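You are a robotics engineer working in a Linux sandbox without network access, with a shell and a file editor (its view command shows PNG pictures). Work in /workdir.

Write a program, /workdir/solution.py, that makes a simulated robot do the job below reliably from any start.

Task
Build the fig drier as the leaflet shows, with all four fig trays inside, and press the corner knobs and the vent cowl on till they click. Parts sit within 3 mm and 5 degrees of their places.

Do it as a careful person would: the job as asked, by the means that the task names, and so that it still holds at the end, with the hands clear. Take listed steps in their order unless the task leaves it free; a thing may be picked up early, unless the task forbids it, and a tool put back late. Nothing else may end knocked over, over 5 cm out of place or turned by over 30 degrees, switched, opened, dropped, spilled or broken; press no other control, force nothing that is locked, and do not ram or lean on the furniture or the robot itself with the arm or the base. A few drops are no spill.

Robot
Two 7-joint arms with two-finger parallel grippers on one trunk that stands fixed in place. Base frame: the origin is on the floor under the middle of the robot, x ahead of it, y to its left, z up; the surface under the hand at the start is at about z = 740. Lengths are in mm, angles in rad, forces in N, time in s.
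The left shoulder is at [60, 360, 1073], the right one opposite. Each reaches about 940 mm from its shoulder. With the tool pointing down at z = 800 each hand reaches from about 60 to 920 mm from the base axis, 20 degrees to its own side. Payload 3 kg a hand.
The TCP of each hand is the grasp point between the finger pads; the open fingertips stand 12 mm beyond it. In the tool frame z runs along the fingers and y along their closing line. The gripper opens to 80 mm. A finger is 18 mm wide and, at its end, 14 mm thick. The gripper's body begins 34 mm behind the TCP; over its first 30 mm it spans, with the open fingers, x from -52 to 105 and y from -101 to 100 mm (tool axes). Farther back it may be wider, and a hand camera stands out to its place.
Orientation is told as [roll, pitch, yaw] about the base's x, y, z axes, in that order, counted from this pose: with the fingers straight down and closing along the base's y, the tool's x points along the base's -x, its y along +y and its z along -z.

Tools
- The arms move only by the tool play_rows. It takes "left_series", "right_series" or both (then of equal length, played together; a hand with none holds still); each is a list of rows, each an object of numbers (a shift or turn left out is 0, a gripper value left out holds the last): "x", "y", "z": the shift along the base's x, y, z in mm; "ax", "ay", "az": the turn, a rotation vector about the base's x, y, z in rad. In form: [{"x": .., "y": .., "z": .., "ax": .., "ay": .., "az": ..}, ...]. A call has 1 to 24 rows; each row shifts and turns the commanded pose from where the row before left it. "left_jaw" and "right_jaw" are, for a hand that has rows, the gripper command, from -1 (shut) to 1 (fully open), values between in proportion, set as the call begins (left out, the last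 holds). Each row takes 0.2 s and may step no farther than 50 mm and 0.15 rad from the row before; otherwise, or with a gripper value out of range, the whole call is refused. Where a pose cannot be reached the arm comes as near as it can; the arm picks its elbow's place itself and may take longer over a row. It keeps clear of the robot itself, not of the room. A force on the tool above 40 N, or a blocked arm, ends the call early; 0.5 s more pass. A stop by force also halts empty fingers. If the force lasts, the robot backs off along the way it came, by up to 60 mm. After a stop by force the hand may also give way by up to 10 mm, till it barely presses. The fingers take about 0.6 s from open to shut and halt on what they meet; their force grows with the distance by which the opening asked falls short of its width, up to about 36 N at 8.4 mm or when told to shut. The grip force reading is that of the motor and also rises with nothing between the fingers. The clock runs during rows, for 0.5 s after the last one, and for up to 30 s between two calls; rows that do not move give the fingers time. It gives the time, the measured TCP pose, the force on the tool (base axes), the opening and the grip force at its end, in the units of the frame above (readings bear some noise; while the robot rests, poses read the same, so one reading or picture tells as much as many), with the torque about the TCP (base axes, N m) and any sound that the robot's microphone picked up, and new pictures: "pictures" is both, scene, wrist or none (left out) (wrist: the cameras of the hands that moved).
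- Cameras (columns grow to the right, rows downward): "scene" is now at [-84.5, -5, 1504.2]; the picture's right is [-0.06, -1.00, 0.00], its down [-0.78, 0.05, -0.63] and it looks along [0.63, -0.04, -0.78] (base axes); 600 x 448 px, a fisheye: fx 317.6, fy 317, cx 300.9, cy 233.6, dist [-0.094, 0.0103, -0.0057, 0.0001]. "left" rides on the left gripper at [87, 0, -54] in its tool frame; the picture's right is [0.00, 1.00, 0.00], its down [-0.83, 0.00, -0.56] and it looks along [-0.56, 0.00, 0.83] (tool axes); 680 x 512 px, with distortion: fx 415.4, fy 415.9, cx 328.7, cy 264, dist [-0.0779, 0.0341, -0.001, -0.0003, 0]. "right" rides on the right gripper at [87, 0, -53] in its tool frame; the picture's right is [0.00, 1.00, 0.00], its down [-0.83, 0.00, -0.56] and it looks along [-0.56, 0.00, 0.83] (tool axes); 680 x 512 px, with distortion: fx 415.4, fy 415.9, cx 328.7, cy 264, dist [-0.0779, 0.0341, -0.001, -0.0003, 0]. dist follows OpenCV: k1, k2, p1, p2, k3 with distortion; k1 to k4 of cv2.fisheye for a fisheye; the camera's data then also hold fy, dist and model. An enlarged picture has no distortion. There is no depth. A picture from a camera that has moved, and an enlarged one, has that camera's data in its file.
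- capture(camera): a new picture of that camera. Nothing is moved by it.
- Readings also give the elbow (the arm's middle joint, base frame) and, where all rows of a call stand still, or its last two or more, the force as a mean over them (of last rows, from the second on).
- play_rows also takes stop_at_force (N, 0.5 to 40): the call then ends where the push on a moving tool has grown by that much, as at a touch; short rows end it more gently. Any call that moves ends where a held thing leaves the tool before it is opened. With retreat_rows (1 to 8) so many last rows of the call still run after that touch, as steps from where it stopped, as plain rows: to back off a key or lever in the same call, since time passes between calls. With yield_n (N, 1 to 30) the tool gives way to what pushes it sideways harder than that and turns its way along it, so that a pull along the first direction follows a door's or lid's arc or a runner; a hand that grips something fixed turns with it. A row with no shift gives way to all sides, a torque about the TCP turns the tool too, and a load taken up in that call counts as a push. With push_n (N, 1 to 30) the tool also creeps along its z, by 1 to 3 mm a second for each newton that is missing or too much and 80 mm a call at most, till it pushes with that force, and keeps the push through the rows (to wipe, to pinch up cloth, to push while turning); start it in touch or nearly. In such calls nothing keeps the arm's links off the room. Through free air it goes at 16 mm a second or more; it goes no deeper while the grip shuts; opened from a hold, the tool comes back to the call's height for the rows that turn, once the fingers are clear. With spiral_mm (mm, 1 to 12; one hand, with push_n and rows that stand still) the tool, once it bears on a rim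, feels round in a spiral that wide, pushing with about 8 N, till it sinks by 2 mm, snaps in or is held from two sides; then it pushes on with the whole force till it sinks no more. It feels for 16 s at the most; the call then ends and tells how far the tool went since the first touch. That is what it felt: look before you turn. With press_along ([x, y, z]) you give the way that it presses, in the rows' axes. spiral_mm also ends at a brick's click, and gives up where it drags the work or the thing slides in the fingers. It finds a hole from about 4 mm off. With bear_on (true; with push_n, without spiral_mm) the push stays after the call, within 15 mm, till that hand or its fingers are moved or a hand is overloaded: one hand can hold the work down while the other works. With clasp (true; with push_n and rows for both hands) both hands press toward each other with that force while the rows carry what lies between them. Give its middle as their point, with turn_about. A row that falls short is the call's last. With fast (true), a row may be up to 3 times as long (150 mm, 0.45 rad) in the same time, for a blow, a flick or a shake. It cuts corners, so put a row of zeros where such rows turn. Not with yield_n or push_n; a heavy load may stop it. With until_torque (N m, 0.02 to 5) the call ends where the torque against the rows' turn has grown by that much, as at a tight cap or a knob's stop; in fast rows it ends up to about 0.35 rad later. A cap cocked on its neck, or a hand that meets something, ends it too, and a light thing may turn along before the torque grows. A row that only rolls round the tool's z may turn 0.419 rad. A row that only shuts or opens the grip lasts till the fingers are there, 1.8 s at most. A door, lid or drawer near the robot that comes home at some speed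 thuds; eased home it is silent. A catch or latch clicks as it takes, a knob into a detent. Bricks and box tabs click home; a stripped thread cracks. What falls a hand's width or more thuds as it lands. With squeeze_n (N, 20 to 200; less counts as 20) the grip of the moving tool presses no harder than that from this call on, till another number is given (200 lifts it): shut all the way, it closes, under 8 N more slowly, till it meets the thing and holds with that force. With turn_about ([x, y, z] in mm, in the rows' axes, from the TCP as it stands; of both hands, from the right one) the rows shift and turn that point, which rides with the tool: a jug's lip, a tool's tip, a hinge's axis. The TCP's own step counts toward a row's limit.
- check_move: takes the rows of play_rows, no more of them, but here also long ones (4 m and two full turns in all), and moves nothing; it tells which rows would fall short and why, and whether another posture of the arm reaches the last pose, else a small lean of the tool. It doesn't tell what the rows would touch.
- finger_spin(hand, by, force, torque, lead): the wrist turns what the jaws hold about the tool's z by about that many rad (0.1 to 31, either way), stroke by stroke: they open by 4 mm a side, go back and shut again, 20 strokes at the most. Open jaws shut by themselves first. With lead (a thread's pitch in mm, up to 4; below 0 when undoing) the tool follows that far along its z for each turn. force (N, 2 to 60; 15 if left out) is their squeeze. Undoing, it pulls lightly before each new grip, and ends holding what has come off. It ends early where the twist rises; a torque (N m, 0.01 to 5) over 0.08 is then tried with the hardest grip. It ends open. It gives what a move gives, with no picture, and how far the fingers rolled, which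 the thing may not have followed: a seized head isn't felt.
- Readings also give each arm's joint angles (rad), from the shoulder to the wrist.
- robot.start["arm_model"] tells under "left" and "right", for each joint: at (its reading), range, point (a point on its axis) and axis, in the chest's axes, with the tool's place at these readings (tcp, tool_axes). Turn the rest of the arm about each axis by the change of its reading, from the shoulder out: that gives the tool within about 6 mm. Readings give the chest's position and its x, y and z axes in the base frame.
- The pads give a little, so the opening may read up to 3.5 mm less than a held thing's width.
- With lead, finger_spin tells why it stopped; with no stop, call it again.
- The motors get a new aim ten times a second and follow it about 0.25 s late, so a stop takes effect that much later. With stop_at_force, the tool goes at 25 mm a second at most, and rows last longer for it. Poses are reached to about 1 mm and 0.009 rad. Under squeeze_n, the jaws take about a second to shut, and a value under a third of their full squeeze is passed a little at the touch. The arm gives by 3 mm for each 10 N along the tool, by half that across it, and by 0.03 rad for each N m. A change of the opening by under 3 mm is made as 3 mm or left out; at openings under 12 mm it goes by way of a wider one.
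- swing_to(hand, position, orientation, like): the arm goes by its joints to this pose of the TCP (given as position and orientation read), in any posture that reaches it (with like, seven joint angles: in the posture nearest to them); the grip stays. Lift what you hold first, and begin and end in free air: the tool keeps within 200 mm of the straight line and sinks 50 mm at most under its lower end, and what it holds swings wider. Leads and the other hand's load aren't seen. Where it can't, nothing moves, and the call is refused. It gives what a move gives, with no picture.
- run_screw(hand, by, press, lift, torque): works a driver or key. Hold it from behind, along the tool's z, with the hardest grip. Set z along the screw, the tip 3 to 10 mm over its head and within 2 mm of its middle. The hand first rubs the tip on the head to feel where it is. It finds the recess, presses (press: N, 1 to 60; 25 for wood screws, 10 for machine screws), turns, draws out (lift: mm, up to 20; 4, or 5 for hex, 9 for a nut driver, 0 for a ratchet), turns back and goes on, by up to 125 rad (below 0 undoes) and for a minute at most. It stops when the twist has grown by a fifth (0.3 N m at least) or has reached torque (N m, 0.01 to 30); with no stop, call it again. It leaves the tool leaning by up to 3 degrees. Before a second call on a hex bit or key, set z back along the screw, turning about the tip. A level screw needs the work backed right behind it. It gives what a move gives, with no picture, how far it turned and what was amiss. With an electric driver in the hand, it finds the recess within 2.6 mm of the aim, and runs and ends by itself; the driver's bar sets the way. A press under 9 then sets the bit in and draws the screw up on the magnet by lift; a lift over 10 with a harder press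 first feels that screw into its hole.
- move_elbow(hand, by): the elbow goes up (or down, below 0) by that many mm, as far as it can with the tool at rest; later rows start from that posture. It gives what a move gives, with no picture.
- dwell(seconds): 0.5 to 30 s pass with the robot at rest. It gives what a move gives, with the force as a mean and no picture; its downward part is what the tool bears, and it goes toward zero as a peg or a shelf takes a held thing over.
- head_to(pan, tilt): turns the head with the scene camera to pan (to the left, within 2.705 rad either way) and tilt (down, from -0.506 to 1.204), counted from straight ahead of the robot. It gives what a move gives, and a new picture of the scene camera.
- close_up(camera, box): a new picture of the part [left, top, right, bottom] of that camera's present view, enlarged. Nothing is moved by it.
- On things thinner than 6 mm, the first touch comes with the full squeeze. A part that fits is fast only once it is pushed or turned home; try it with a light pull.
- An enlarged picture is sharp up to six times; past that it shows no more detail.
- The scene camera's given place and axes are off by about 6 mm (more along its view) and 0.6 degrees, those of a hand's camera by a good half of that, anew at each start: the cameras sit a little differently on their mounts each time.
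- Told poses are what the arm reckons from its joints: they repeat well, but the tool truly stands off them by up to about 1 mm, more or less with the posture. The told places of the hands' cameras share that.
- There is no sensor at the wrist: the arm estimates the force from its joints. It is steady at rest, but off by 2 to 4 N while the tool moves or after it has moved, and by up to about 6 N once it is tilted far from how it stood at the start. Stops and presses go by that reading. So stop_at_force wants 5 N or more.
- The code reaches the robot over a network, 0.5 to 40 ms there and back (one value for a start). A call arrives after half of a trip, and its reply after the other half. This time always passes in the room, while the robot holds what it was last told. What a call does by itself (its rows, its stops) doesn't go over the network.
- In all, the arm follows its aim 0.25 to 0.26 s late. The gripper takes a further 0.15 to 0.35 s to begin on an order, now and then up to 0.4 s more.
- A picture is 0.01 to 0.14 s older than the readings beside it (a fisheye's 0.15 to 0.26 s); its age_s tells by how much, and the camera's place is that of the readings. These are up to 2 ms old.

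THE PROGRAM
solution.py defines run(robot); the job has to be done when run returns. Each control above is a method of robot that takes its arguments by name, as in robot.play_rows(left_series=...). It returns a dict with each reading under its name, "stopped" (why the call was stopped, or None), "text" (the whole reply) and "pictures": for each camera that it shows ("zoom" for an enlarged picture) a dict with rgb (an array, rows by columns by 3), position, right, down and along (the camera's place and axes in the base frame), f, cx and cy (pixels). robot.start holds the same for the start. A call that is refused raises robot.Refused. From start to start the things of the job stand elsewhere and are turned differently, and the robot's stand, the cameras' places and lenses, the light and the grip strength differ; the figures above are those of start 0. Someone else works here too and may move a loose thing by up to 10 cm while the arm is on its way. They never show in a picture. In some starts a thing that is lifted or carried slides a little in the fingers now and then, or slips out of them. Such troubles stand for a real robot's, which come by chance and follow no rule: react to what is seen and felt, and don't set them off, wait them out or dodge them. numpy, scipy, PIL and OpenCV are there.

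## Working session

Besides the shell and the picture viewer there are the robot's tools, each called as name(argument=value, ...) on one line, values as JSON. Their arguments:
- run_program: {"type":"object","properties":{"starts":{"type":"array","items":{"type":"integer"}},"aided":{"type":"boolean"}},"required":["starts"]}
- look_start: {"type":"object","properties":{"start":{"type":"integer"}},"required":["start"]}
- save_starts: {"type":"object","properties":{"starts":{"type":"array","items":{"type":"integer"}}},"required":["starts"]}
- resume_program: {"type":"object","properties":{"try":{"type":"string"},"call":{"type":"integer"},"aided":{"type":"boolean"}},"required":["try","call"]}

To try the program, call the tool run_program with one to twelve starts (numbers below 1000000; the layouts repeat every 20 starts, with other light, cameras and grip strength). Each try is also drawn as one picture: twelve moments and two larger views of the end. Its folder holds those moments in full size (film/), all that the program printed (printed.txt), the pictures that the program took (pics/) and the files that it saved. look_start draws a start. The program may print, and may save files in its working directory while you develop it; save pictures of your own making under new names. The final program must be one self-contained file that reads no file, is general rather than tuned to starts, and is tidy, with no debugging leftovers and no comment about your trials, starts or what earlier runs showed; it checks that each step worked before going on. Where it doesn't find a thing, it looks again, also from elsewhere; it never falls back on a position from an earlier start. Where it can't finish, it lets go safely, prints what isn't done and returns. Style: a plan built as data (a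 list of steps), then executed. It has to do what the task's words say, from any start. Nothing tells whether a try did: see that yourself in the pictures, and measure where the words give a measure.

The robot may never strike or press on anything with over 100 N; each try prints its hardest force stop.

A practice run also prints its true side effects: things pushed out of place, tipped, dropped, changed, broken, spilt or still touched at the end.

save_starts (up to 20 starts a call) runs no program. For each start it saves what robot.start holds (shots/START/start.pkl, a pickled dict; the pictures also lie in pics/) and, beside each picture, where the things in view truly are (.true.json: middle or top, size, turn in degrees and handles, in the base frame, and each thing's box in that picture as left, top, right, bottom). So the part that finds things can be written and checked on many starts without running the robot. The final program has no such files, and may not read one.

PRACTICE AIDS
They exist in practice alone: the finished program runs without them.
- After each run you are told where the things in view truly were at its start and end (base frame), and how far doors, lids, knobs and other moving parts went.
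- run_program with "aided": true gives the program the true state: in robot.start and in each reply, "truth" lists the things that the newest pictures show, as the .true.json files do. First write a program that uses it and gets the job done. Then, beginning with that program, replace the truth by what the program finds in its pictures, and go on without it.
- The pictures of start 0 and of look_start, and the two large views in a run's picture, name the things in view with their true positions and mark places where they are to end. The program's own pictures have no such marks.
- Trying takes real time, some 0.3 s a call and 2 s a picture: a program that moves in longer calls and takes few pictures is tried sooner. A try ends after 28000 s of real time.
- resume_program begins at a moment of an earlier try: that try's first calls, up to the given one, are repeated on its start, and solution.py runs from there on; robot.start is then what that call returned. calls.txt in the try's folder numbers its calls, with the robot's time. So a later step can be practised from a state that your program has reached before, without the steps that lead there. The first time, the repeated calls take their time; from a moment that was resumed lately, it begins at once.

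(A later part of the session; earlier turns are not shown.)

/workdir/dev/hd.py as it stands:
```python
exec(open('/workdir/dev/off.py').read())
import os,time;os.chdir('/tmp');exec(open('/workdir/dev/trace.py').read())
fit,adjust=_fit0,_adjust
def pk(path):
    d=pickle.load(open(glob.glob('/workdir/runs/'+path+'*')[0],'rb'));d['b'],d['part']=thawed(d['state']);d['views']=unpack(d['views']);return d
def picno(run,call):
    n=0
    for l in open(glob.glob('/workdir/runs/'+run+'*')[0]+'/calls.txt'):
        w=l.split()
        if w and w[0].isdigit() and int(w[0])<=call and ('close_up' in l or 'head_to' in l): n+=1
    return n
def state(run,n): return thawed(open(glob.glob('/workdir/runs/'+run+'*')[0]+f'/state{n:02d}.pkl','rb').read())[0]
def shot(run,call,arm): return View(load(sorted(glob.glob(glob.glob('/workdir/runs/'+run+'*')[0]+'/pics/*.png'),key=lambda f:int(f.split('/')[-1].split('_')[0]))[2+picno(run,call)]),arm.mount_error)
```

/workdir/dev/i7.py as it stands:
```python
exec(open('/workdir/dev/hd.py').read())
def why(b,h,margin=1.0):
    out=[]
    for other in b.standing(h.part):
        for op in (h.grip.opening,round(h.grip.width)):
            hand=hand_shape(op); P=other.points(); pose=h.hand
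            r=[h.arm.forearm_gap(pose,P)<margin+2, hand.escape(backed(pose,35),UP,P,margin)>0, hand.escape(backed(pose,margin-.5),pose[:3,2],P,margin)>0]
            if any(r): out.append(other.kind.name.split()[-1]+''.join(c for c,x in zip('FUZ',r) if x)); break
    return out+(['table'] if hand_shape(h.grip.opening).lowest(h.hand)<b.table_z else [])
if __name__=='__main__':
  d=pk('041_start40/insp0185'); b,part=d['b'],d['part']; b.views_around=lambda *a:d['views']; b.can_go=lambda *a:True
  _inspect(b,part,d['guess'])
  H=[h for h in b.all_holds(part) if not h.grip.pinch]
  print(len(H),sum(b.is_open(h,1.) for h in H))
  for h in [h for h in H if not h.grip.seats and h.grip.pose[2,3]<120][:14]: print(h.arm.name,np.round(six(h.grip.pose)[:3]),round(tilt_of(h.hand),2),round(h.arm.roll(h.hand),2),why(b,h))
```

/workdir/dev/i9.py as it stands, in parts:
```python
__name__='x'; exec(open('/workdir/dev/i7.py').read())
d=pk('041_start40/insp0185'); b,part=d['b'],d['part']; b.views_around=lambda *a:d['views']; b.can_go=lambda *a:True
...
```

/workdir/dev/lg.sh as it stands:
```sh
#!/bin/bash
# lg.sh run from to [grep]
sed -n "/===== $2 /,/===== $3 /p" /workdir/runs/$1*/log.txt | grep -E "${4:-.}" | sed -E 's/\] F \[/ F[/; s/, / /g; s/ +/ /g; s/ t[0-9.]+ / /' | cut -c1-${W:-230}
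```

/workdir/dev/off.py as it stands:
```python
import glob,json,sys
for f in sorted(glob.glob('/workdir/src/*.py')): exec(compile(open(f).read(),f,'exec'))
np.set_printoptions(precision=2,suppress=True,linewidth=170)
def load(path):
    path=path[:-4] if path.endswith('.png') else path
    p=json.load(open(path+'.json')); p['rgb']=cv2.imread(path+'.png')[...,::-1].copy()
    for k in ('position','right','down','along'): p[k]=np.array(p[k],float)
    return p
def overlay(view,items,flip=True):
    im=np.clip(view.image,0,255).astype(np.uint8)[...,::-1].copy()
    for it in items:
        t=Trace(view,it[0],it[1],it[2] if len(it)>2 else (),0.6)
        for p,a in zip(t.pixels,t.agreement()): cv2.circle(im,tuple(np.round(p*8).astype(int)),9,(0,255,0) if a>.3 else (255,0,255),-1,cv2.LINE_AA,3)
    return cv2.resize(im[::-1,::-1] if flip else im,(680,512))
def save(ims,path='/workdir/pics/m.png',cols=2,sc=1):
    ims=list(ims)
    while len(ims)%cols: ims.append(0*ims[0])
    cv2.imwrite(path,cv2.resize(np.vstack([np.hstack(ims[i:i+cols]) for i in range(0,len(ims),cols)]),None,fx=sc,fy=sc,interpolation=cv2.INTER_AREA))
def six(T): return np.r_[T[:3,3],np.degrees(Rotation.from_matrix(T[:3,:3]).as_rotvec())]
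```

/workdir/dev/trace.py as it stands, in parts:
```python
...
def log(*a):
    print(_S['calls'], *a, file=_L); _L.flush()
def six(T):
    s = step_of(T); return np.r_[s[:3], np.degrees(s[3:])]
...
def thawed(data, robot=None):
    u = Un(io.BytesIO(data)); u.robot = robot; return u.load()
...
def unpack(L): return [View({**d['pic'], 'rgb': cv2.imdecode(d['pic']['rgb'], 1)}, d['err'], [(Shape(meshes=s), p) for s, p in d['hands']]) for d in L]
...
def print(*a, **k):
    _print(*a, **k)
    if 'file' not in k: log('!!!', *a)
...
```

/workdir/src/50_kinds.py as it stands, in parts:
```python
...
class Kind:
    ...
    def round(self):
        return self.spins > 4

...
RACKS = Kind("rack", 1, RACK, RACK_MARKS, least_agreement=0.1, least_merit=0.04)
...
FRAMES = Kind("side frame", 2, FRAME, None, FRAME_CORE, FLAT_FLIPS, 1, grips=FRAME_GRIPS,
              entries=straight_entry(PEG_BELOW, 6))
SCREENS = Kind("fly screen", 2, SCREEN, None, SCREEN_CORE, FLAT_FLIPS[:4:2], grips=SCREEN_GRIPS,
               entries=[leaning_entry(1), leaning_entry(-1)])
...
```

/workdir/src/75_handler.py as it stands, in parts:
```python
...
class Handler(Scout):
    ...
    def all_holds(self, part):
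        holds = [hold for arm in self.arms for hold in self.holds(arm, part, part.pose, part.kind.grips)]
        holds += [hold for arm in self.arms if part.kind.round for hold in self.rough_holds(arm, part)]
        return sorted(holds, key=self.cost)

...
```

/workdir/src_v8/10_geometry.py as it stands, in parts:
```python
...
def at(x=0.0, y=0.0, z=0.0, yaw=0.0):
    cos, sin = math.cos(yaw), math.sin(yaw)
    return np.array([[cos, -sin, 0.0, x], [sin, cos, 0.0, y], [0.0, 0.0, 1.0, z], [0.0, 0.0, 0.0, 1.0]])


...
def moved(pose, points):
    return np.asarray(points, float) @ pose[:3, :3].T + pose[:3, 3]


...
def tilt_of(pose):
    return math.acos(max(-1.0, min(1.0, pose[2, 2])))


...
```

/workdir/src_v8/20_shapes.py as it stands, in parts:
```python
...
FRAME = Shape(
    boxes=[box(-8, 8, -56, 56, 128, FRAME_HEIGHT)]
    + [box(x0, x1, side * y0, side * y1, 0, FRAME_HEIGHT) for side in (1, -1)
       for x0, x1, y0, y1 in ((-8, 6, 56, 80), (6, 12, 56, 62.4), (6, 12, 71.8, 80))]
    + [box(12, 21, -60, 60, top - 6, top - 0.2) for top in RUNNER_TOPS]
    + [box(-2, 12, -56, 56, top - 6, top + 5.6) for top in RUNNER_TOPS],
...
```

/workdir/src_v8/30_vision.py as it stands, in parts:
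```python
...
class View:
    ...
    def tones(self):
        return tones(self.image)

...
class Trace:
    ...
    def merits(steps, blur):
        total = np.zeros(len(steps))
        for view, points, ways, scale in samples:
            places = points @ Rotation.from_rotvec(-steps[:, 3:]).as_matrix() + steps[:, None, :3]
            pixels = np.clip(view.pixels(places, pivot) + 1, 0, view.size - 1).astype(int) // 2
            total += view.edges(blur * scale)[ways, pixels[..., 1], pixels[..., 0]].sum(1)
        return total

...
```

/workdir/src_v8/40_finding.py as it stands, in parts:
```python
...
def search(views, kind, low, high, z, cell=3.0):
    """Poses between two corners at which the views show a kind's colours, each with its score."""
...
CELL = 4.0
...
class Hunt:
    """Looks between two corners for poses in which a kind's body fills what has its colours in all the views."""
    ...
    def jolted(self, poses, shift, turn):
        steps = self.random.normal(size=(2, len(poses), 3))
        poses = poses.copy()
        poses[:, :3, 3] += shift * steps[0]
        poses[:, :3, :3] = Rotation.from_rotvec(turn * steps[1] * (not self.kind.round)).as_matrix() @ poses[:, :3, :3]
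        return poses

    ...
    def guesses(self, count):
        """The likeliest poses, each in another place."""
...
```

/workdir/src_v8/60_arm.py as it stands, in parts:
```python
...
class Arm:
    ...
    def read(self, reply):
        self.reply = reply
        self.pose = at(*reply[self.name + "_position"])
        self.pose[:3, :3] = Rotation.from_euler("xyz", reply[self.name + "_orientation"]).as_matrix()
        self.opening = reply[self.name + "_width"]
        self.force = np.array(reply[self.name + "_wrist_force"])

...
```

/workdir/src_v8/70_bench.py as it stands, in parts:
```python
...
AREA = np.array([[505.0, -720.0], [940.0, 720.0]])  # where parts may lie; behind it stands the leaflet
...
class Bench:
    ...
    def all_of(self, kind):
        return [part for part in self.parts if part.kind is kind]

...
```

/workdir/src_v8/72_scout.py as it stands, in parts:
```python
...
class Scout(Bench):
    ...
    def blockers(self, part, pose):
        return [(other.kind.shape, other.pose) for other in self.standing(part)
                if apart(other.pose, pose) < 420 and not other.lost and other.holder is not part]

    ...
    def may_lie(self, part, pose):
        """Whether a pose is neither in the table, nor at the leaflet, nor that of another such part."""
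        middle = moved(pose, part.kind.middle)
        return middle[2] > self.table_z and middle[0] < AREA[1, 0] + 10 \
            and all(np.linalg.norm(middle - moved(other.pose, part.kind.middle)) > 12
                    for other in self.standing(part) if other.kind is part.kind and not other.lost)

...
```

View /workdir/pics/m.png

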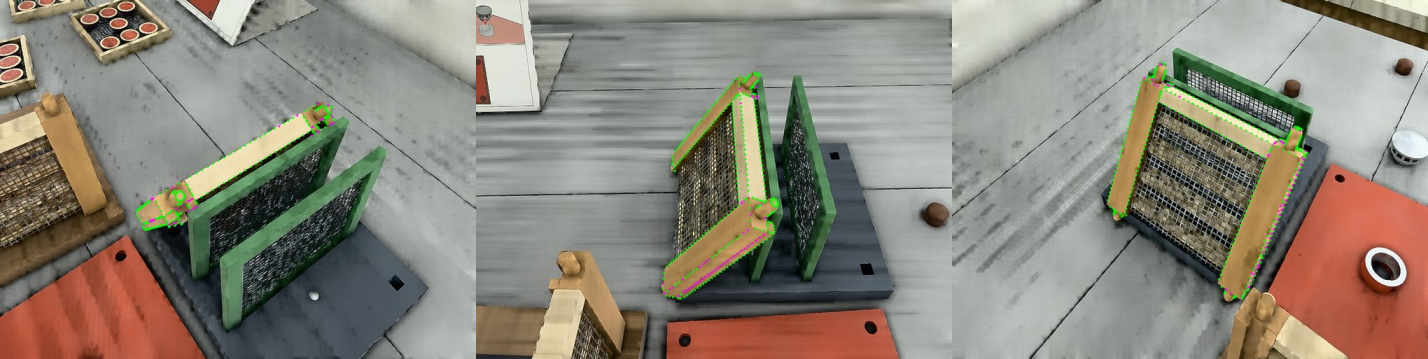

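```bash
cd /workdir && cat > /tmp/t.py <<'E'
__name__='x'; exec(open('/workdir/dev/i7.py').read())
b=thawed(open('/workdir/runs/046_start68/found0187.pkl','rb').read())[0]
b.can_go=lambda *a:True
part=[p for p in b.all_of(FRAMES) if p.stray][0]
print(six(part.pose), [ (p.kind.name,six(p.pose)[:3].round()) for p in b.parts if p.kind in (RACKS,SCREENS,FRAMES)])
H=b.all_holds(part); print(len(H))
for h in H[:40]: print(h.arm.name[0],FRAMES.grips.index(h.grip),np.round(six(h.grip.pose)[:3]),round(tilt_of(h.hand),2),why(b,h),end=' | ')
E
python3 /tmp/t.py | cut -c1-3500
```

```text
[645.54 -99.17 755.97   0.16  -0.09  87.81] [('rack', array([ 836., -252.,  737.])), ('side frame', array([646., -99., 756.])), ('side frame', array([ 822., -150.,  767.])), ('fly screen', array([ 836., -277.,  742.])), ('fly screen', array([ 836., -227.,  742.]))]
84
r 0 [  0.  20. 136.] 0.0 [] | l 0 [  0.  20. 136.] 0.0 [] | l 1 [  0. -20. 136.] 0.0 [] | r 1 [  0. -20. 136.] 0.0 [] | r 8 [  0.  20. 137.] 0.1 [] | r 4 [  0.  20. 137.] 0.1 [] | l 8 [  0.  20. 137.] 0.1 [] | l 4 [  0.  20. 137.] 0.1 [] | r 2 [  0.  40. 136.] 0.0 [] | l 2 [  0.  40. 136.] 0.0 [] | l 5 [  0. -20. 137.] 0.1 [] | l 9 [  0. -20. 137.] 0.1 [] | r 5 [  0. -20. 137.] 0.1 [] | r 9 [  0. -20. 137.] 0.1 [] | r 16 [  0.  20. 137.] 0.2 [] | r 12 [  0.  20. 137.] 0.2 [] | l 16 [  0.  20. 137.] 0.2 [] | l 12 [  0.  20. 137.] 0.2 [] | l 3 [  0. -40. 136.] 0.0 [] | r 3 [  0. -40. 136.] 0.0 [] | r 10 [  0.  40. 137.] 0.1 [] | r 6 [  0.  40. 137.] 0.1 [] | l 10 [  0.  40. 137.] 0.1 [] | l 6 [  0.  40. 137.] 0.1 [] | l 13 [  0. -20. 137.] 0.2 [] | r 13 [  0. -20. 137.] 0.2 [] | r 17 [  0. -20. 137.] 0.2 [] | r 20 [  0.  20. 138.] 0.3 [] | l 20 [  0.  20. 138.] 0.3 [] | l 7 [  0. -40. 137.] 0.1 [] | r 7 [  0. -40. 137.] 0.1 [] | r 11 [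  0. -40. 137.] 0.1 [] | l 17 [  0. -20. 137.] 0.2 [] | r 18 [  0.  40. 137.] 0.2 [] | r 14 [  0.  40. 137.] 0.2 [] | l 18 [  0.  40. 137.] 0.2 [] | l 14 [  0.  40. 137.] 0.2 [] | l 21 [  0. -20. 138.] 0.3 [] | r 21 [  0. -20. 138.] 0.3 [] | l 11 [  0. -40. 137.] 0.1 [] | 
```

```bash
cd /workdir && sed -i 's/if p.stray\]/if not p.holder]/; s/for h in H\[:40\]/for h in H[:60]/; s/np.round(six(h.grip.pose)\[:3\])/np.round(six(h.grip.pose)[:3]).astype(int)/' /tmp/t.py && python3 /tmp/t.py | cut -c1-3500
```

```text
[ 822.08 -149.86  766.76   24.39   24.7   -87.43] [('rack', array([ 836., -252.,  737.])), ('side frame', array([646., -99., 756.])), ('side frame', array([ 822., -150.,  767.])), ('fly screen', array([ 836., -277.,  742.])), ('fly screen', array([ 836., -227.,  742.]))]
31
r 1 [  0 -20 136] 0.55 ['screenZ', 'screenZ'] | r 5 [  0 -20 137] 0.56 ['screenZ', 'screenZ'] | r 9 [  0 -20 137] 0.55 ['screenZ', 'screenZ'] | r 3 [  0 -40 136] 0.55 ['screenZ', 'screenZ'] | r 17 [  0 -20 137] 0.58 ['screenZ', 'screenZ'] | r 13 [  0 -20 137] 0.58 ['screenZ', 'screenZ'] | r 7 [  0 -40 137] 0.56 ['screenZ', 'screenZ'] | r 11 [  0 -40 137] 0.55 ['screenZ', 'screenZ'] | r 4 [  0  20 137] 0.55 ['screenZ', 'screenZ'] | r 0 [  0  20 136] 0.55 ['screenZ', 'screenZ'] | r 12 [  0  20 137] 0.58 ['screenZ', 'screenZ'] | r 15 [  0 -40 137] 0.58 ['screenZ', 'screenZ'] | r 19 [  0 -40 137] 0.58 ['screenZ', 'screenZ'] | r 20 [  0  20 138] 0.61 ['screenZ', 'screenZ'] | r 25 [  0 -40 138] 0.61 ['screenZ', 'screenZ'] | r 26 [  0  20 138] 0.66 ['screenZ', 'screenZ'] | r 23 [  0 -40 138] 0.62 ['screenZ', 'screenZ'] | r 31 [  0 -40 138] 0.66 ['screenZ', 'screenZ'] | r 32 [  0  20 139] 0.72 ['screenZ', 'screenZ'] | r 34 [  0  40 139] 0.72 ['screenZ', 'screenZ'] | r 28 [  0  40 138] 0.66 ['screenZ',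 'screenZ'] | r 22 [  0  40 138] 0.61 ['screenZ', 'screenZ'] | r 14 [  0  40 137] 0.58 ['screenZ', 'screenZ'] | r 6 [  0  40 137] 0.55 ['screenZ', 'screenZ'] | r 177 [-16 -68 110] 1.02 ['frameUZ'] | r 158 [  2 -81  95] 1.15 ['frameZ'] | r 154 [  2 -81  70] 1.15 ['frameUZ'] | r 150 [  2 -81  45] 1.15 ['roofUZ', 'baseZ', 'frameUZ', 'table'] | r 165 [  2 -81  95] 1.15 ['frameZ'] | l 172 [-16 -68  30] 1.02 ['baseUZ', 'frameUZ', 'table'] | r 175 [-16 -68  70] 1.02 ['frameUZ'] | 
```

```bash
cd /workdir && W=200 dev/lg.sh 046_start66 10 11 '!!!|grip|HEARD' | head -14; echo; W=200 dev/lg.sh 046_start65 5 6 '!!!|grip|HEARD' | head -24; echo;  W=200 dev/lg.sh 046_start65 20 21 '!!!|grip|HEARD' | head -40
```

```text
233 grip left fig tray 1 tilt 0.00
241 !!! slide fig tray 1 in: the fig tray slipped out of the fingers
274 !!! inspect fig tray False q [47.7 47.6 47.6 22.9] mid [543.5 325.5 758.8] tilt 15 true [544.0 326.0] z731.0 yaw-2.0 tilt16 28s
304 !!! inspect fig tray False q [53.3 53.3 53.2 28.2] mid [543.4 325.8 758.9] tilt 15 true [544.0 326.0] z731.0 yaw-2.0 tilt16 34s
329 !!! inspect fig tray False q [48.0 48.0 48.0 29.4] mid [543.3 326.0 758.9] tilt 15 true [544.0 326.0] z731.0 yaw-2.0 tilt16 24s
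347 !!! slide fig tray 1 in: a fig tray is nowhere to be seen
380 !!! inspect fig tray True q [54.2 54.0 54.0 25.2] mid [543.5 325.9 758.9] tilt 15 true [544.0 326.0] z731.0 yaw-2.0 tilt16 26s
389 grip left fig tray 1 tilt 0.27

90 grip right side frame 0 tilt 0.00
97 !!! harness opens the jaws side frame [832.8 -339.3 919.0]
98 cross<travel r 2 [-33.5 65.8 0. ] -> [780.4 -272.6 1055.2] [-0.004 0.0 -0.028 F[1.0 0.1 1.1] w 27.6 [('HEARD' 'thud')]
100 !!! peg the nearer side frame into the base: the side frame was dropped by the harness
120 !!! inspect side frame False q [19.3 18.7 18.6 18.5] mid [611.6 -393.4 798.5] tilt 137 true [560.0 -455.0] z735.0 yaw-151.0 tilt88 35s
131 !!! inspect side frame False q [21.8 20.0 19.9 19.5] mid [596.2 -411.3 746.0] tilt 104 true [560.0 -455.0] z735.0 yaw-151.0 tilt88 29s
143 !!! inspect side frame False q [22.4 18.3 18.1 18.0] mid [692.1 -137.1 808.6] tilt 97 true [835.0 -186.0] z748.0 yaw90.0 tilt0 38s
168 !!! inspect side frame False q [19.9 19.2 18.7 18.5] mid [690.4 -24.3 757.8] tilt 86 true [835.0 -186.0] z748.0 yaw90.0 tilt0 40s
178 !!! inspect side frame False q [20.4 20.1 19.5 19.3] mid [597.2 -382.3 813.8] tilt 91 true [560.0 -455.0] z735.0 yaw-151.0 tilt88 34s
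198 !!! inspect side frame False q [25.4 25.3 25.3 24.0] mid [573.5 -432.0 803.9] tilt 155 true [560.0 -455.0] z735.0 yaw-151.0 tilt88 28s
209 !!! inspect side frame False q [42.3 28.3 24.6 24.1] mid [600.4 -392.5 760.6] tilt 145 true [560.0 -455.0] z735.0 yaw-151.0 tilt88 28s
230 !!! inspect side frame False q [18.9 18.9 18.1 14.9] mid [696.4 48.9 758.2] tilt 97 true [835.0 -186.0] z748.0 yaw90.0 tilt0 29s
242 !!! inspect side frame False q [19.6 18.5 18.2 18.2] mid [711.3 -30.3 764.1] tilt 89 true [835.0 -186.0] z748.0 yaw90.0 tilt0 31s
253 !!! inspect side frame False q [14.5 14.3 13.8 13.4] mid [688.7 -51.7 775.2] tilt 85 true [835.0 -186.0] z748.0 yaw90.0 tilt0 26s
271 !!! inspect side frame False q [26.2 26.1 25.8 25.0] mid [678.1 324.7 887.4] tilt 97 true [835.0 -186.0] z748.0 yaw90.0 tilt0 19s
280 !!! inspect side frame False q [30.1 28.8 28.4 26.8] mid [696.2 292.1 874.3] tilt 77 true [835.0 -186.0] z748.0 yaw90.0 tilt0 20s
287 !!! inspect side frame False q [23.2 22.0 21.5 20.6] mid [899.6 324.2 895.7] tilt 102 true [835.0 -186.0] z748.0 yaw90.0 tilt0 16s
287 !!! peg the nearer side frame into the base: a side frame is nowhere to be seen
307 !!! inspect side frame False q [21.8 18.7 18.4 17.1] mid [616.2 -389.4 826.6] tilt 161 true [560.0 -455.0] z735.0 yaw-151.0 tilt88 26s
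317 !!! inspect side frame False q [19.9 19.3 19.0 18.6] mid [611.7 -399.2 807.9] tilt 156 true [560.0 -455.0] z735.0 yaw-151.0 tilt88 24s
329 !!! inspect side frame False q [22.4 21.4 20.3 20.2] mid [572.8 -403.8 790.9] tilt 75 true [560.0 -455.0] z735.0 yaw-151.0 tilt88 25s
341 !!! inspect side frame False q [18.1 16.7 16.0 15.2] mid [679.7 -113.7 787.6] tilt 127 true [835.0 -186.0] z748.0 yaw90.0 tilt0 26s
366 !!! inspect side frame False q [17.9 17.9 17.0 17.0] mid [691.5 -14.0 750.8] tilt 95 true [835.0 -186.0] z748.0 yaw90.0 tilt0 28s
376 !!! inspect side frame False q [20.8 20.3 19.4 17.1] mid [600.3 -364.4 818.9] tilt 115 true [560.0 -455.0] z735.0 yaw-151.0 tilt88 23s

894 grip right vent cowl 20 tilt 0.00
901 !!! harness opens the jaws vent cowl [640.7 -25.4 950.8]
904 !!! press the vent cowl on till it clicks: the vent cowl was dropped by the harness
932 !!! inspect vent cowl False q [82.9 38.1 36.0 35.9] mid [712.8 26.2 743.0] tilt 71 true [642.0 8.0] z909.0 yaw127.0 tilt29 19s
939 !!! inspect vent cowl False q [28.6 26.2 22.0 21.3] mid [716.0 -110.7 998.9] tilt 56 true [642.0 8.0] z909.0 yaw127.0 tilt29 22s
950 !!! inspect vent cowl False q [32.3 29.1 23.2 21.3] mid [721.3 -6.9 887.0] tilt 74 true [642.0 8.0] z909.0 yaw127.0 tilt29 36s
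963 !!! inspect vent cowl False q [33.6 32.3 26.4 25.7] mid [928.9 203.3 754.6] tilt 69 true [642.0 8.0] z909.0 yaw127.0 tilt29 15s
969 !!! inspect vent cowl False q [26.0 25.1 24.5 24.0] mid [948.4 236.3 733.1] tilt 66 true [642.0 8.0] z909.0 yaw127.0 tilt29 23s
988 !!! inspect vent cowl False q [24.1 21.7 20.8 19.7] mid [856.3 -143.6 724.9] tilt 54 true [642.0 8.0] z909.0 yaw127.0 tilt29 20s
992 !!! inspect vent cowl False q [29.5 29.0 27.1 26.4] mid [923.1 -253.6 749.3] tilt 126 true [642.0 8.0] z909.0 yaw127.0 tilt29 17s
998 !!! inspect vent cowl False q [31.4 28.9 27.2 27.0] mid [821.0 -165.2 744.2] tilt 51 true [642.0 8.0] z909.0 yaw127.0 tilt29 20s
1027 !!! inspect vent cowl False q [21.0 21.0 20.7 20.6] mid [702.2 -669.8 740.6] tilt 33 true [642.0 8.0] z909.0 yaw127.0 tilt29 25s
1027 !!! press the vent cowl on till it clicks: a vent cowl is nowhere to be seen
1052 !!! inspect vent cowl False q [21.2 20.0 17.9 16.1] mid [773.3 248.1 740.1] tilt 65 true [642.0 8.0] z909.0 yaw127.0 tilt29 28s
1069 !!! inspect vent cowl False q [42.4 36.7 34.9 33.7] mid [557.7 20.4 885.6] tilt 67 true [642.0 8.0] z909.0 yaw127.0 tilt29 52s
1086 !!! inspect vent cowl False q [20.5 19.3 19.3 14.2] mid [524.2 -50.2 757.1] tilt 75 true [642.0 8.0] z909.0 yaw127.0 tilt29 53s
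1093 !!! inspect vent cowl False q [29.0 25.3 25.1 22.9] mid [713.4 -108.7 1003.1] tilt 55 true [642.0 8.0] z909.0 yaw127.0 tilt29 29s
1100 !!! inspect vent cowl False q [21.6 21.5 19.9 19.5] mid [756.9 95.6 1006.8] tilt 133 true [642.0 8.0] z909.0 yaw127.0 tilt29 25s
1111 !!! inspect vent cowl False q [31.9 31.3 30.9 30.7] mid [718.6 43.0 757.0] tilt 18 true [642.0 8.0] z909.0 yaw127.0 tilt29 25s
1123 !!! inspect vent cowl False q [36.8 35.2 27.2 26.4] mid [928.8 202.8 755.3] tilt 69 true [642.0 8.0] z909.0 yaw127.0 tilt29 15s
1129 !!! inspect vent cowl False q [24.4 23.6 23.1 22.8] mid [950.4 239.2 753.5] tilt 32 true [642.0 8.0] z909.0 yaw127.0 tilt29 22s
1139 !!! inspect vent cowl False q [21.9 18.3 18.3 18.1] mid [714.1 111.2 945.3] tilt 5 true [642.0 8.0] z909.0 yaw127.0 tilt29 32s
1148 !!! inspect vent cowl False q [25.6 22.4 22.4 21.8] mid [713.1 79.1 910.2] tilt 170 true [642.0 8.0] z909.0 yaw127.0 tilt29 33s
1167 !!! inspect vent cowl False q [23.7 23.5 22.1 21.3] mid [855.9 -139.5 726.4] tilt 50 true [642.0 8.0] z909.0 yaw127.0 tilt29 24s
1171 !!! inspect vent cowl False q [30.4 23.5 21.1 20.2] mid [935.9 -164.2 748.8] tilt 65 true [642.0 8.0] z909.0 yaw127.0 tilt29 18s
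1185 !!! inspect vent cowl False q [21.7 20.5 19.3 19.1] mid [665.4 -114.8 769.5] tilt 82 true [642.0 8.0] z909.0 yaw127.0 tilt29 38s
1192 !!! inspect vent cowl False q [24.9 24.6 23.2 22.3] mid [918.0 37.3 816.7] tilt 61 true [642.0 8.0] z909.0 yaw127.0 tilt29 28s
1210 !!! inspect vent cowl False q [25.7 22.3 21.4 20.9] mid [695.3 667.2 748.0] tilt 57 true [642.0 8.0] z909.0 yaw127.0 tilt29 27s
1227 !!! inspect vent cowl False q [22.2 21.2 20.0 17.9] mid [703.1 -664.9 756.6] tilt 60 true [642.0 8.0] z909.0 yaw127.0 tilt29 26s
1233 !!! inspect vent cowl False q [28.7 23.9 23.0 21.3] mid [858.0 -336.1 743.4] tilt 158 true [642.0 8.0] z909.0 yaw127.0 tilt29 24s
1242 !!! inspect vent cowl False q [23.4 19.4 18.4 18.4] mid [730.2 -665.1 755.5] tilt 59 true [642.0 8.0] z909.0 yaw127.0 tilt29 30s
1246 !!! inspect vent cowl False q [33.2 27.5 27.1 26.2] mid [873.2 -664.9 758.1] tilt 64 true [642.0 8.0] z909.0 yaw127.0 tilt29 21s
1246 !!! press the vent cowl on till it clicks: a vent cowl is nowhere to be seen
1271 !!! inspect vent cowl False q [23.0 21.7 16.2 14.7] mid [774.5 248.5 738.0] tilt 66 true [642.0 8.0] z909.0 yaw127.0 tilt29 30s
1284 !!! inspect vent cowl True q [52.8 39.2 28.7 28.5] mid [641.0 9.1 940.0] tilt 29 true [642.0 8.0] z909.0 yaw127.0 tilt29 43s
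1290 grip left vent cowl 20 tilt 0.51
1316 press<press_on l 3 [ 0. 0. -3.] -> [640.5 5.9 962.5] [0.003 -0.005 -0.635 F[-2.6 1.8 18.9] w 0.0 [('HEARD' 'snap')]
```

```bash
cd /workdir && ls runs/046_start65 | grep hunt | head -12 | tr '\n' ' '; grep -E "views recover" runs/046_start65/log.txt | head -8; W=200 dev/lg.sh 046_start65 5 6 'inspect.*True|grip' | head; cat > /tmp/t.py <<'E'
exec(open('/workdir/dev/hd.py').read())
import sys
d=pk('046_start65/hunt0188') if glob.glob('/workdir/runs/046_start65/hunt0188*') else None
E
grep -n "def overlay\|def save" -A4 dev/off.py | head -20
```

```text
hunt0109.pkl hunt0156.pkl hunt0186.pkl hunt0218.pkl hunt0262.pkl hunt0296.pkl hunt0354.pkl hunt0384.pkl hunt0921.pkl hunt0959.pkl hunt0981.pkl hunt1008.pkl 109   views recover 4 from call 100 [800.6 -267.1 790.4]
156   views recover 5 from call 143 [722.5 -180.0 790.4]
186   views recover 4 from call 178 [722.5 -520.0 790.4]
218   views recover 4 from call 209 [722.5 180.0 790.4]
262   views recover 4 from call 253 [722.5 520.0 790.4]
296   views recover 4 from call 287 [800.6 -267.1 790.4]
354   views recover 5 from call 341 [722.5 -180.0 790.4]
384   views recover 4 from call 376 [722.5 -520.0 790.4]
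90 grip right side frame 0 tilt 0.00
418 !!! inspect side frame True q [76.6 76.5 61.9 61.7] mid [558.4 -453.3 759.5] tilt 88 true [560.0 -455.0] z735.0 yaw-151.0 tilt88 26s
427 grip right side frame 172 pinch tilt 0.09
444 grip left side frame 0 tilt 0.74
9:def overlay(view,items,flip=True):
10-    im=np.clip(view.image,0,255).astype(np.uint8)[...,::-1].copy()
11-    for it in items:
12-        t=Trace(view,it[0],it[1],it[2] if len(it)>2 else (),0.6)
13-        for p,a in zip(t.pixels,t.agreement()): cv2.circle(im,tuple(np.round(p*8).astype(int)),9,(0,255,0) if a>.3 else (255,0,255),-1,cv2.LINE_AA,3)
--
15:def save(ims,path='/workdir/pics/m.png',cols=2,sc=1):
16-    ims=list(ims)
17-    while len(ims)%cols: ims.append(0*ims[0])
18-    cv2.imwrite(path,cv2.resize(np.vstack([np.hstack(ims[i:i+cols]) for i in range(0,len(ims),cols)]),None,fx=sc,fy=sc,interpolation=cv2.INTER_AREA))
19-def six(T): return np.r_[T[:3,3],np.degrees(Rotation.from_matrix(T[:3,:3]).as_rotvec())]
```

```bash
cd /workdir && cat > dev/h2.py <<'E'
exec(open('/workdir/dev/hd.py').read())
def hunt_of(d):
    b,part,spot=d['b'],d['part'],d['point'][:2]
    low, high = np.maximum(spot - 260, AREA[0] - 60), np.minimum(spot + 260, AREA[1] + 60)
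    return Hunt(d['views'], b.blockers(part, at(*spot)), part.kind, np.r_[low, b.table_z - CELL], np.r_[high, b.table_z + 310])
if __name__=='__main__':
    d=pk('046_start65/hunt0186'); h=hunt_of(d); k=d['part'].kind
    true=[p for p in thawed(open(glob.glob('/workdir/runs/046_start65/found04*')[0],'rb').read())[0].all_of(FRAMES) if p.stray][0].pose
    print('true merit',h.merits(h.grids,(true@at(*k.middle))[None]))
    G=list(h.guesses(4))
    for g in G: print(six(g@at(*k.middle)).round(),h.merits(h.grids,(g@at(*k.middle))[None]))
    ims=[overlay(v,[(FRAME,true)]) for v in d['views']]
    ims+= [np.dstack([np.uint8(255*v.tones['wood'])]*3)[::-1,::-1] for v in d['views']]
    save(ims,cols=4,sc=.55)
E
python3 dev/h2.py
```

```text
true merit [0.39]
[ 594. -407.  797.   95.   21.   68.] [0.46]
[ 601. -395.  767.   16.  -20.   52.] [0.43]
```

View /workdir/pics/m.png

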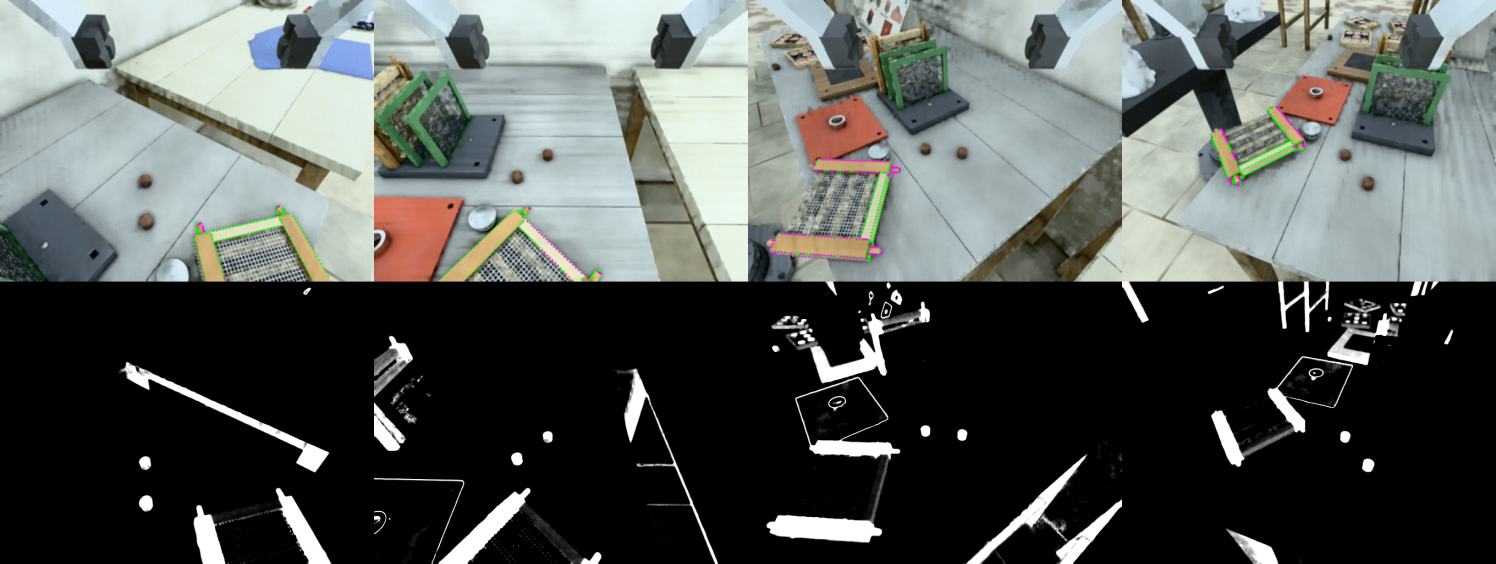

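```bash
cd /workdir && cat > dev/h3.py <<'E'
# hunt regression: h3.py [kind word] ; rank of the first guess near the truth
__name__='x'; exec(open('/workdir/dev/h2.py').read())
import sys,re
def cases():
    for f in sorted(glob.glob('/workdir/runs/*/hunt*.pkl')):
        run=f.split('/')[3]; call=int(f[-8:-4])
        if int(run[:3])<33: continue
        L=open(f'/workdir/runs/{run}/log.txt').read().split('\n'); true=None
        for l in L:
            w=l.split()
            if w and w[0].isdigit() and int(w[0])>=call:
                m=re.search(r'inspect \w+ \w+ True .* mid \[(\S+) (\S+) (\S+)\]',l)
                if m: true=np.array([float(x) for x in m.groups()]); break
                if ' grip ' in l: break
        if true is not None: yield f,true
def load_case(f):
    d=pickle.load(open(f,'rb')); d['b'],d['part']=thawed(d['state']); d['views']=unpack(d['views']); return d
def main(word,half):
    n=0
    for f,true in cases():
        try: d=pickle.load(open(f,'rb')); b,part=thawed(d['state'])
        except Exception as e: continue
        if word not in part.kind.name or np.abs(true[:2]-d['point'][:2]).max()>215: continue
        n+=1
        if n%2!=half: continue
        d=load_case(f); k=d['part'].kind; h=hunt_of(d)
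        D=[np.linalg.norm(moved(g,k.middle)-true) for g in h.guesses(9) if b.may_lie(part,g)]
        r=next((i for i,x in enumerate(D) if x<(15 if k.round else 25)),'-')
        print(f"{f.split('/')[3].replace('_start','.')}/{f[-8:-4]}{k.name.split()[1][0]}:{r}/{len(D)}",end=' ',flush=True)
    print()
if len(sys.argv)>2: main(sys.argv[1],int(sys.argv[2]))
E
export OMP_NUM_THREADS=1; time (python3 dev/h3.py "" 0 > /tmp/a.txt 2>&1 & python3 dev/h3.py "" 1 > /tmp/b.txt 2>&1; wait); cat /tmp/a.txt /tmp/b.txt | cut -c1-2500
```

```text
033.15/0228t:0/3 033.9/0091t:0/2 034.0/0152f:0/1 034.0/0368s:0/7 034.13/0217s:0/2 034.17/0282s:0/6 034.19/0161f:-/4 034.19/0521f:3/7 034.19/0730f:7/8 034.19/0800f:-/3 034.9/0296s:0/1 034.9/0451s:0/7 034.9/0557s:0/6 034.9/0661s:0/5 034.9/0756s:0/6 035.9/0404s:0/7 035.9/0506s:0/1 035.9/0603s:0/2 035.9/0750s:0/1 036.22/0212t:0/1 036.24/0095f:0/1 036.25/0182f:0/1 036.26/0327t:0/2 036.32/0112t:0/1 036.32/0606k:0/6 037.31/0358s:0/4 037.32/0155t:0/1 037.33/0151f:0/1 037.39/0271t:0/1 038.112/0429t:0/1 038.32/0529k:0/3 040.112/0709s:1/5 040.112/0791s:0/5 040.112/0857s:0/3 040.112/0923s:0/3 041.40/0179s:0/2 041.40/0232s:0/2 041.40/0272s:0/1 041.40/0312s:1/2 041.40/0360s:0/1 041.40/0403s:0/1 041.43/0178k:0/9 041.44/0347t:0/1 041.44/0567k:0/4 041.44/0591k:0/3 041.44/0613k:0/6 041.44/0636k:0/7 041.48/0548c:0/2 041.49/0303s:0/3 043.44/0567k:0/5 044.54/0192t:0/1 044.61/0343t:0/1 044.61/0394t:0/2 044.61/0449t:0/2 044.61/0499t:0/2 046.65/0186f:-/2 046.65/0921c:6/9 046.65/0981c:-/6 046.65/1119c:-/4 046.65/1262c:6/9 046.66/0258t:0/1 046.66/0313t:0/1 046.66/0563s:-/6 046.66/0750s:-/6 046.66/1008s:-/6 046.67/0151f:0/3 046.67/0403t:0/1 046.68/0194f:0/2 046.68/0224f:0/3 046.68/0256f:0/3 046.68/0286f:0/3 046.69/0192f:0/1 046.69/0456t:0/1 046.70/0565k:0/7 046.71/0478s:0/3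 
033.10/0269t:0/1 033.9/0063t:0/2 034.0/0107f:0/2 034.0/0291f:0/1 034.13/0182s:0/1 034.17/0175f:0/1 034.18/0199s:0/7 034.19/0347f:0/7 034.19/0691f:-/7 034.19/0750f:-/6 034.9/0179f:0/1 034.9/0403s:0/6 034.9/0505s:0/5 034.9/0604s:0/6 034.9/0711s:0/6 034.9/0802s:0/4 035.9/0459s:0/3 035.9/0554s:0/2 035.9/0708s:0/1 036.20/0154k:0/7 036.23/0383r:0/1 036.25/0105f:0/1 036.26/0192t:0/1 036.31/0139k:0/8 036.32/0583k:0/7 037.24/0522c:0/3 037.32/0113t:0/1 037.32/0638k:0/6 037.37/0180f:1/5 038.112/0170s:0/3 038.112/0583s:0/5 040.112/0673s:0/2 040.112/0758s:0/4 040.112/0824s:0/3 040.112/0890s:0/6 040.112/0956s:2/3 041.40/0204s:0/2 041.40/0257s:0/1 041.40/0287s:0/3 041.40/0345s:0/2 041.40/0375s:0/4 041.43/0099k:0/6 041.44/0175s:0/2 041.44/0556k:0/8 041.44/0579k:0/4 041.44/0602k:0/6 041.44/0625k:0/4 041.45/0296t:0/1 041.49/0114t:0/1 042.40/0179s:0/1 043.44/0660c:1/3 044.61/0320t:0/2 044.61/0369t:0/2 044.61/0423t:0/2 044.61/0475t:0/4 044.63/0108k:0/9 046.65/0384f:2/3 046.65/0959c:-/5 046.65/1043c:7/9 046.65/1159c:-/5 046.66/0090f:0/2 046.66/0286t:0/1 046.66/0361t:0/1 046.66/0616s:0/9 046.66/0831s:-/9 046.66/1089s:0/9 046.67/0259s:0/5 046.68/0178f:0/2 046.68/0209f:0/3 046.68/0240f:0/3 046.68/0271f:0/2 046.68/0302f:0/2 046.69/0309s:0/7 046.70/0227s:0/2 046.71/0232s:0/2 
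real	1m48.376s
user	3m26.187s
sys	0m4.980s
```

```bash
cd /workdir && cat > /tmp/t.py <<'E'
import sys; sys.argv=['x']
exec(open('/workdir/dev/h3.py').read())
import inspect as I
cell=float(os.environ['C']); stages=eval(os.environ['S'])
def climb(self, poses, blur, most):
        grids = {name: ndimage.gaussian_filter(grid, blur) for name, grid in self.grids.items()}
        merits = self.merits(grids, poses)
        order = np.argsort(-merits)
        keep = order[np.sort(np.unique(poses[order, :3, 3] // cell, axis=0, return_index=True)[1])[:most]]
        poses, merits = poses[keep], merits[keep]
        for size in np.geomspace(5 * blur, blur, 60):
            trials = self.jolted(poses, size, size / 80)
            gains = self.merits(grids, trials) - merits
            poses, merits = np.where(gains[:, None, None] > 0, trials, poses), merits + np.maximum(gains, 0)
        return poses, merits
Hunt.climb=climb
main('frame',0); main('frame',1); main('cowl',0); main('cowl',1)
E
export OMP_NUM_THREADS=1; (C=10 S=0 python3 /tmp/t.py > /tmp/a.txt 2>&1 & C=16 S=0 python3 /tmp/t.py > /tmp/b.txt 2>&1; wait); cat /tmp/a.txt /tmp/b.txt | cut -c1-1500
```

```text
034.0/0152f:0/9 034.17/0175f:0/7 034.19/0347f:1/8 034.19/0691f:1/9 034.19/0750f:-/9 034.9/0179f:0/9 036.25/0105f:0/8 037.33/0151f:0/7 046.65/0186f:3/6 046.66/0090f:0/8 046.68/0178f:0/9 046.68/0209f:0/9 046.68/0240f:0/8 046.68/0271f:0/9 046.68/0302f:0/7 
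034.0/0107f:0/8 034.0/0291f:0/8 034.19/0161f:-/7 034.19/0521f:3/9 034.19/0730f:5/9 034.19/0800f:-/6 036.24/0095f:0/6 036.25/0182f:0/6 037.37/0180f:2/8 046.65/0384f:3/6 046.67/0151f:0/7 046.68/0194f:0/8 046.68/0224f:0/8 046.68/0256f:0/8 046.68/0286f:0/8 046.69/0192f:0/7 
041.48/0548c:0/9 046.65/0921c:8/9 046.65/0981c:-/7 046.65/1119c:-/7 046.65/1262c:6/9 
037.24/0522c:0/9 043.44/0660c:1/9 046.65/0959c:-/7 046.65/1043c:7/9 046.65/1159c:-/7 
034.0/0152f:0/9 034.17/0175f:0/9 034.19/0347f:1/9 034.19/0691f:-/9 034.19/0750f:7/9 034.9/0179f:0/9 036.25/0105f:0/9 037.33/0151f:0/9 046.65/0186f:2/8 046.66/0090f:0/9 046.68/0178f:0/9 046.68/0209f:0/9 046.68/0240f:0/9 046.68/0271f:0/9 046.68/0302f:0/9 
034.0/0107f:0/9 034.0/0291f:0/9 034.19/0161f:7/9 034.19/0521f:3/9 034.19/0730f:-/9 034.19/0800f:4/9 036.24/0095f:0/9 036.25/0182f:0/9 037.37/0180f:2/9 046.65/0384f:3/8 046.67/0151f:0/9 046.68/0194f:0/9 046.68/0224f:0/9 046.68/0256f:0/9 046.68/0286f:0/9 046.69/0192f:0/9 
041.48/0548c:0/9 046.65/0921c:6/9 046.65/0981c:-/7 046.65/1119c:-/7 046.65/1262c:6/9 
037.24/0522c:0/9 043.44/0660c:1/9 046.65/0959c:-/7 046.65/1043c:6/9 046.65/1159c:-/8 
```

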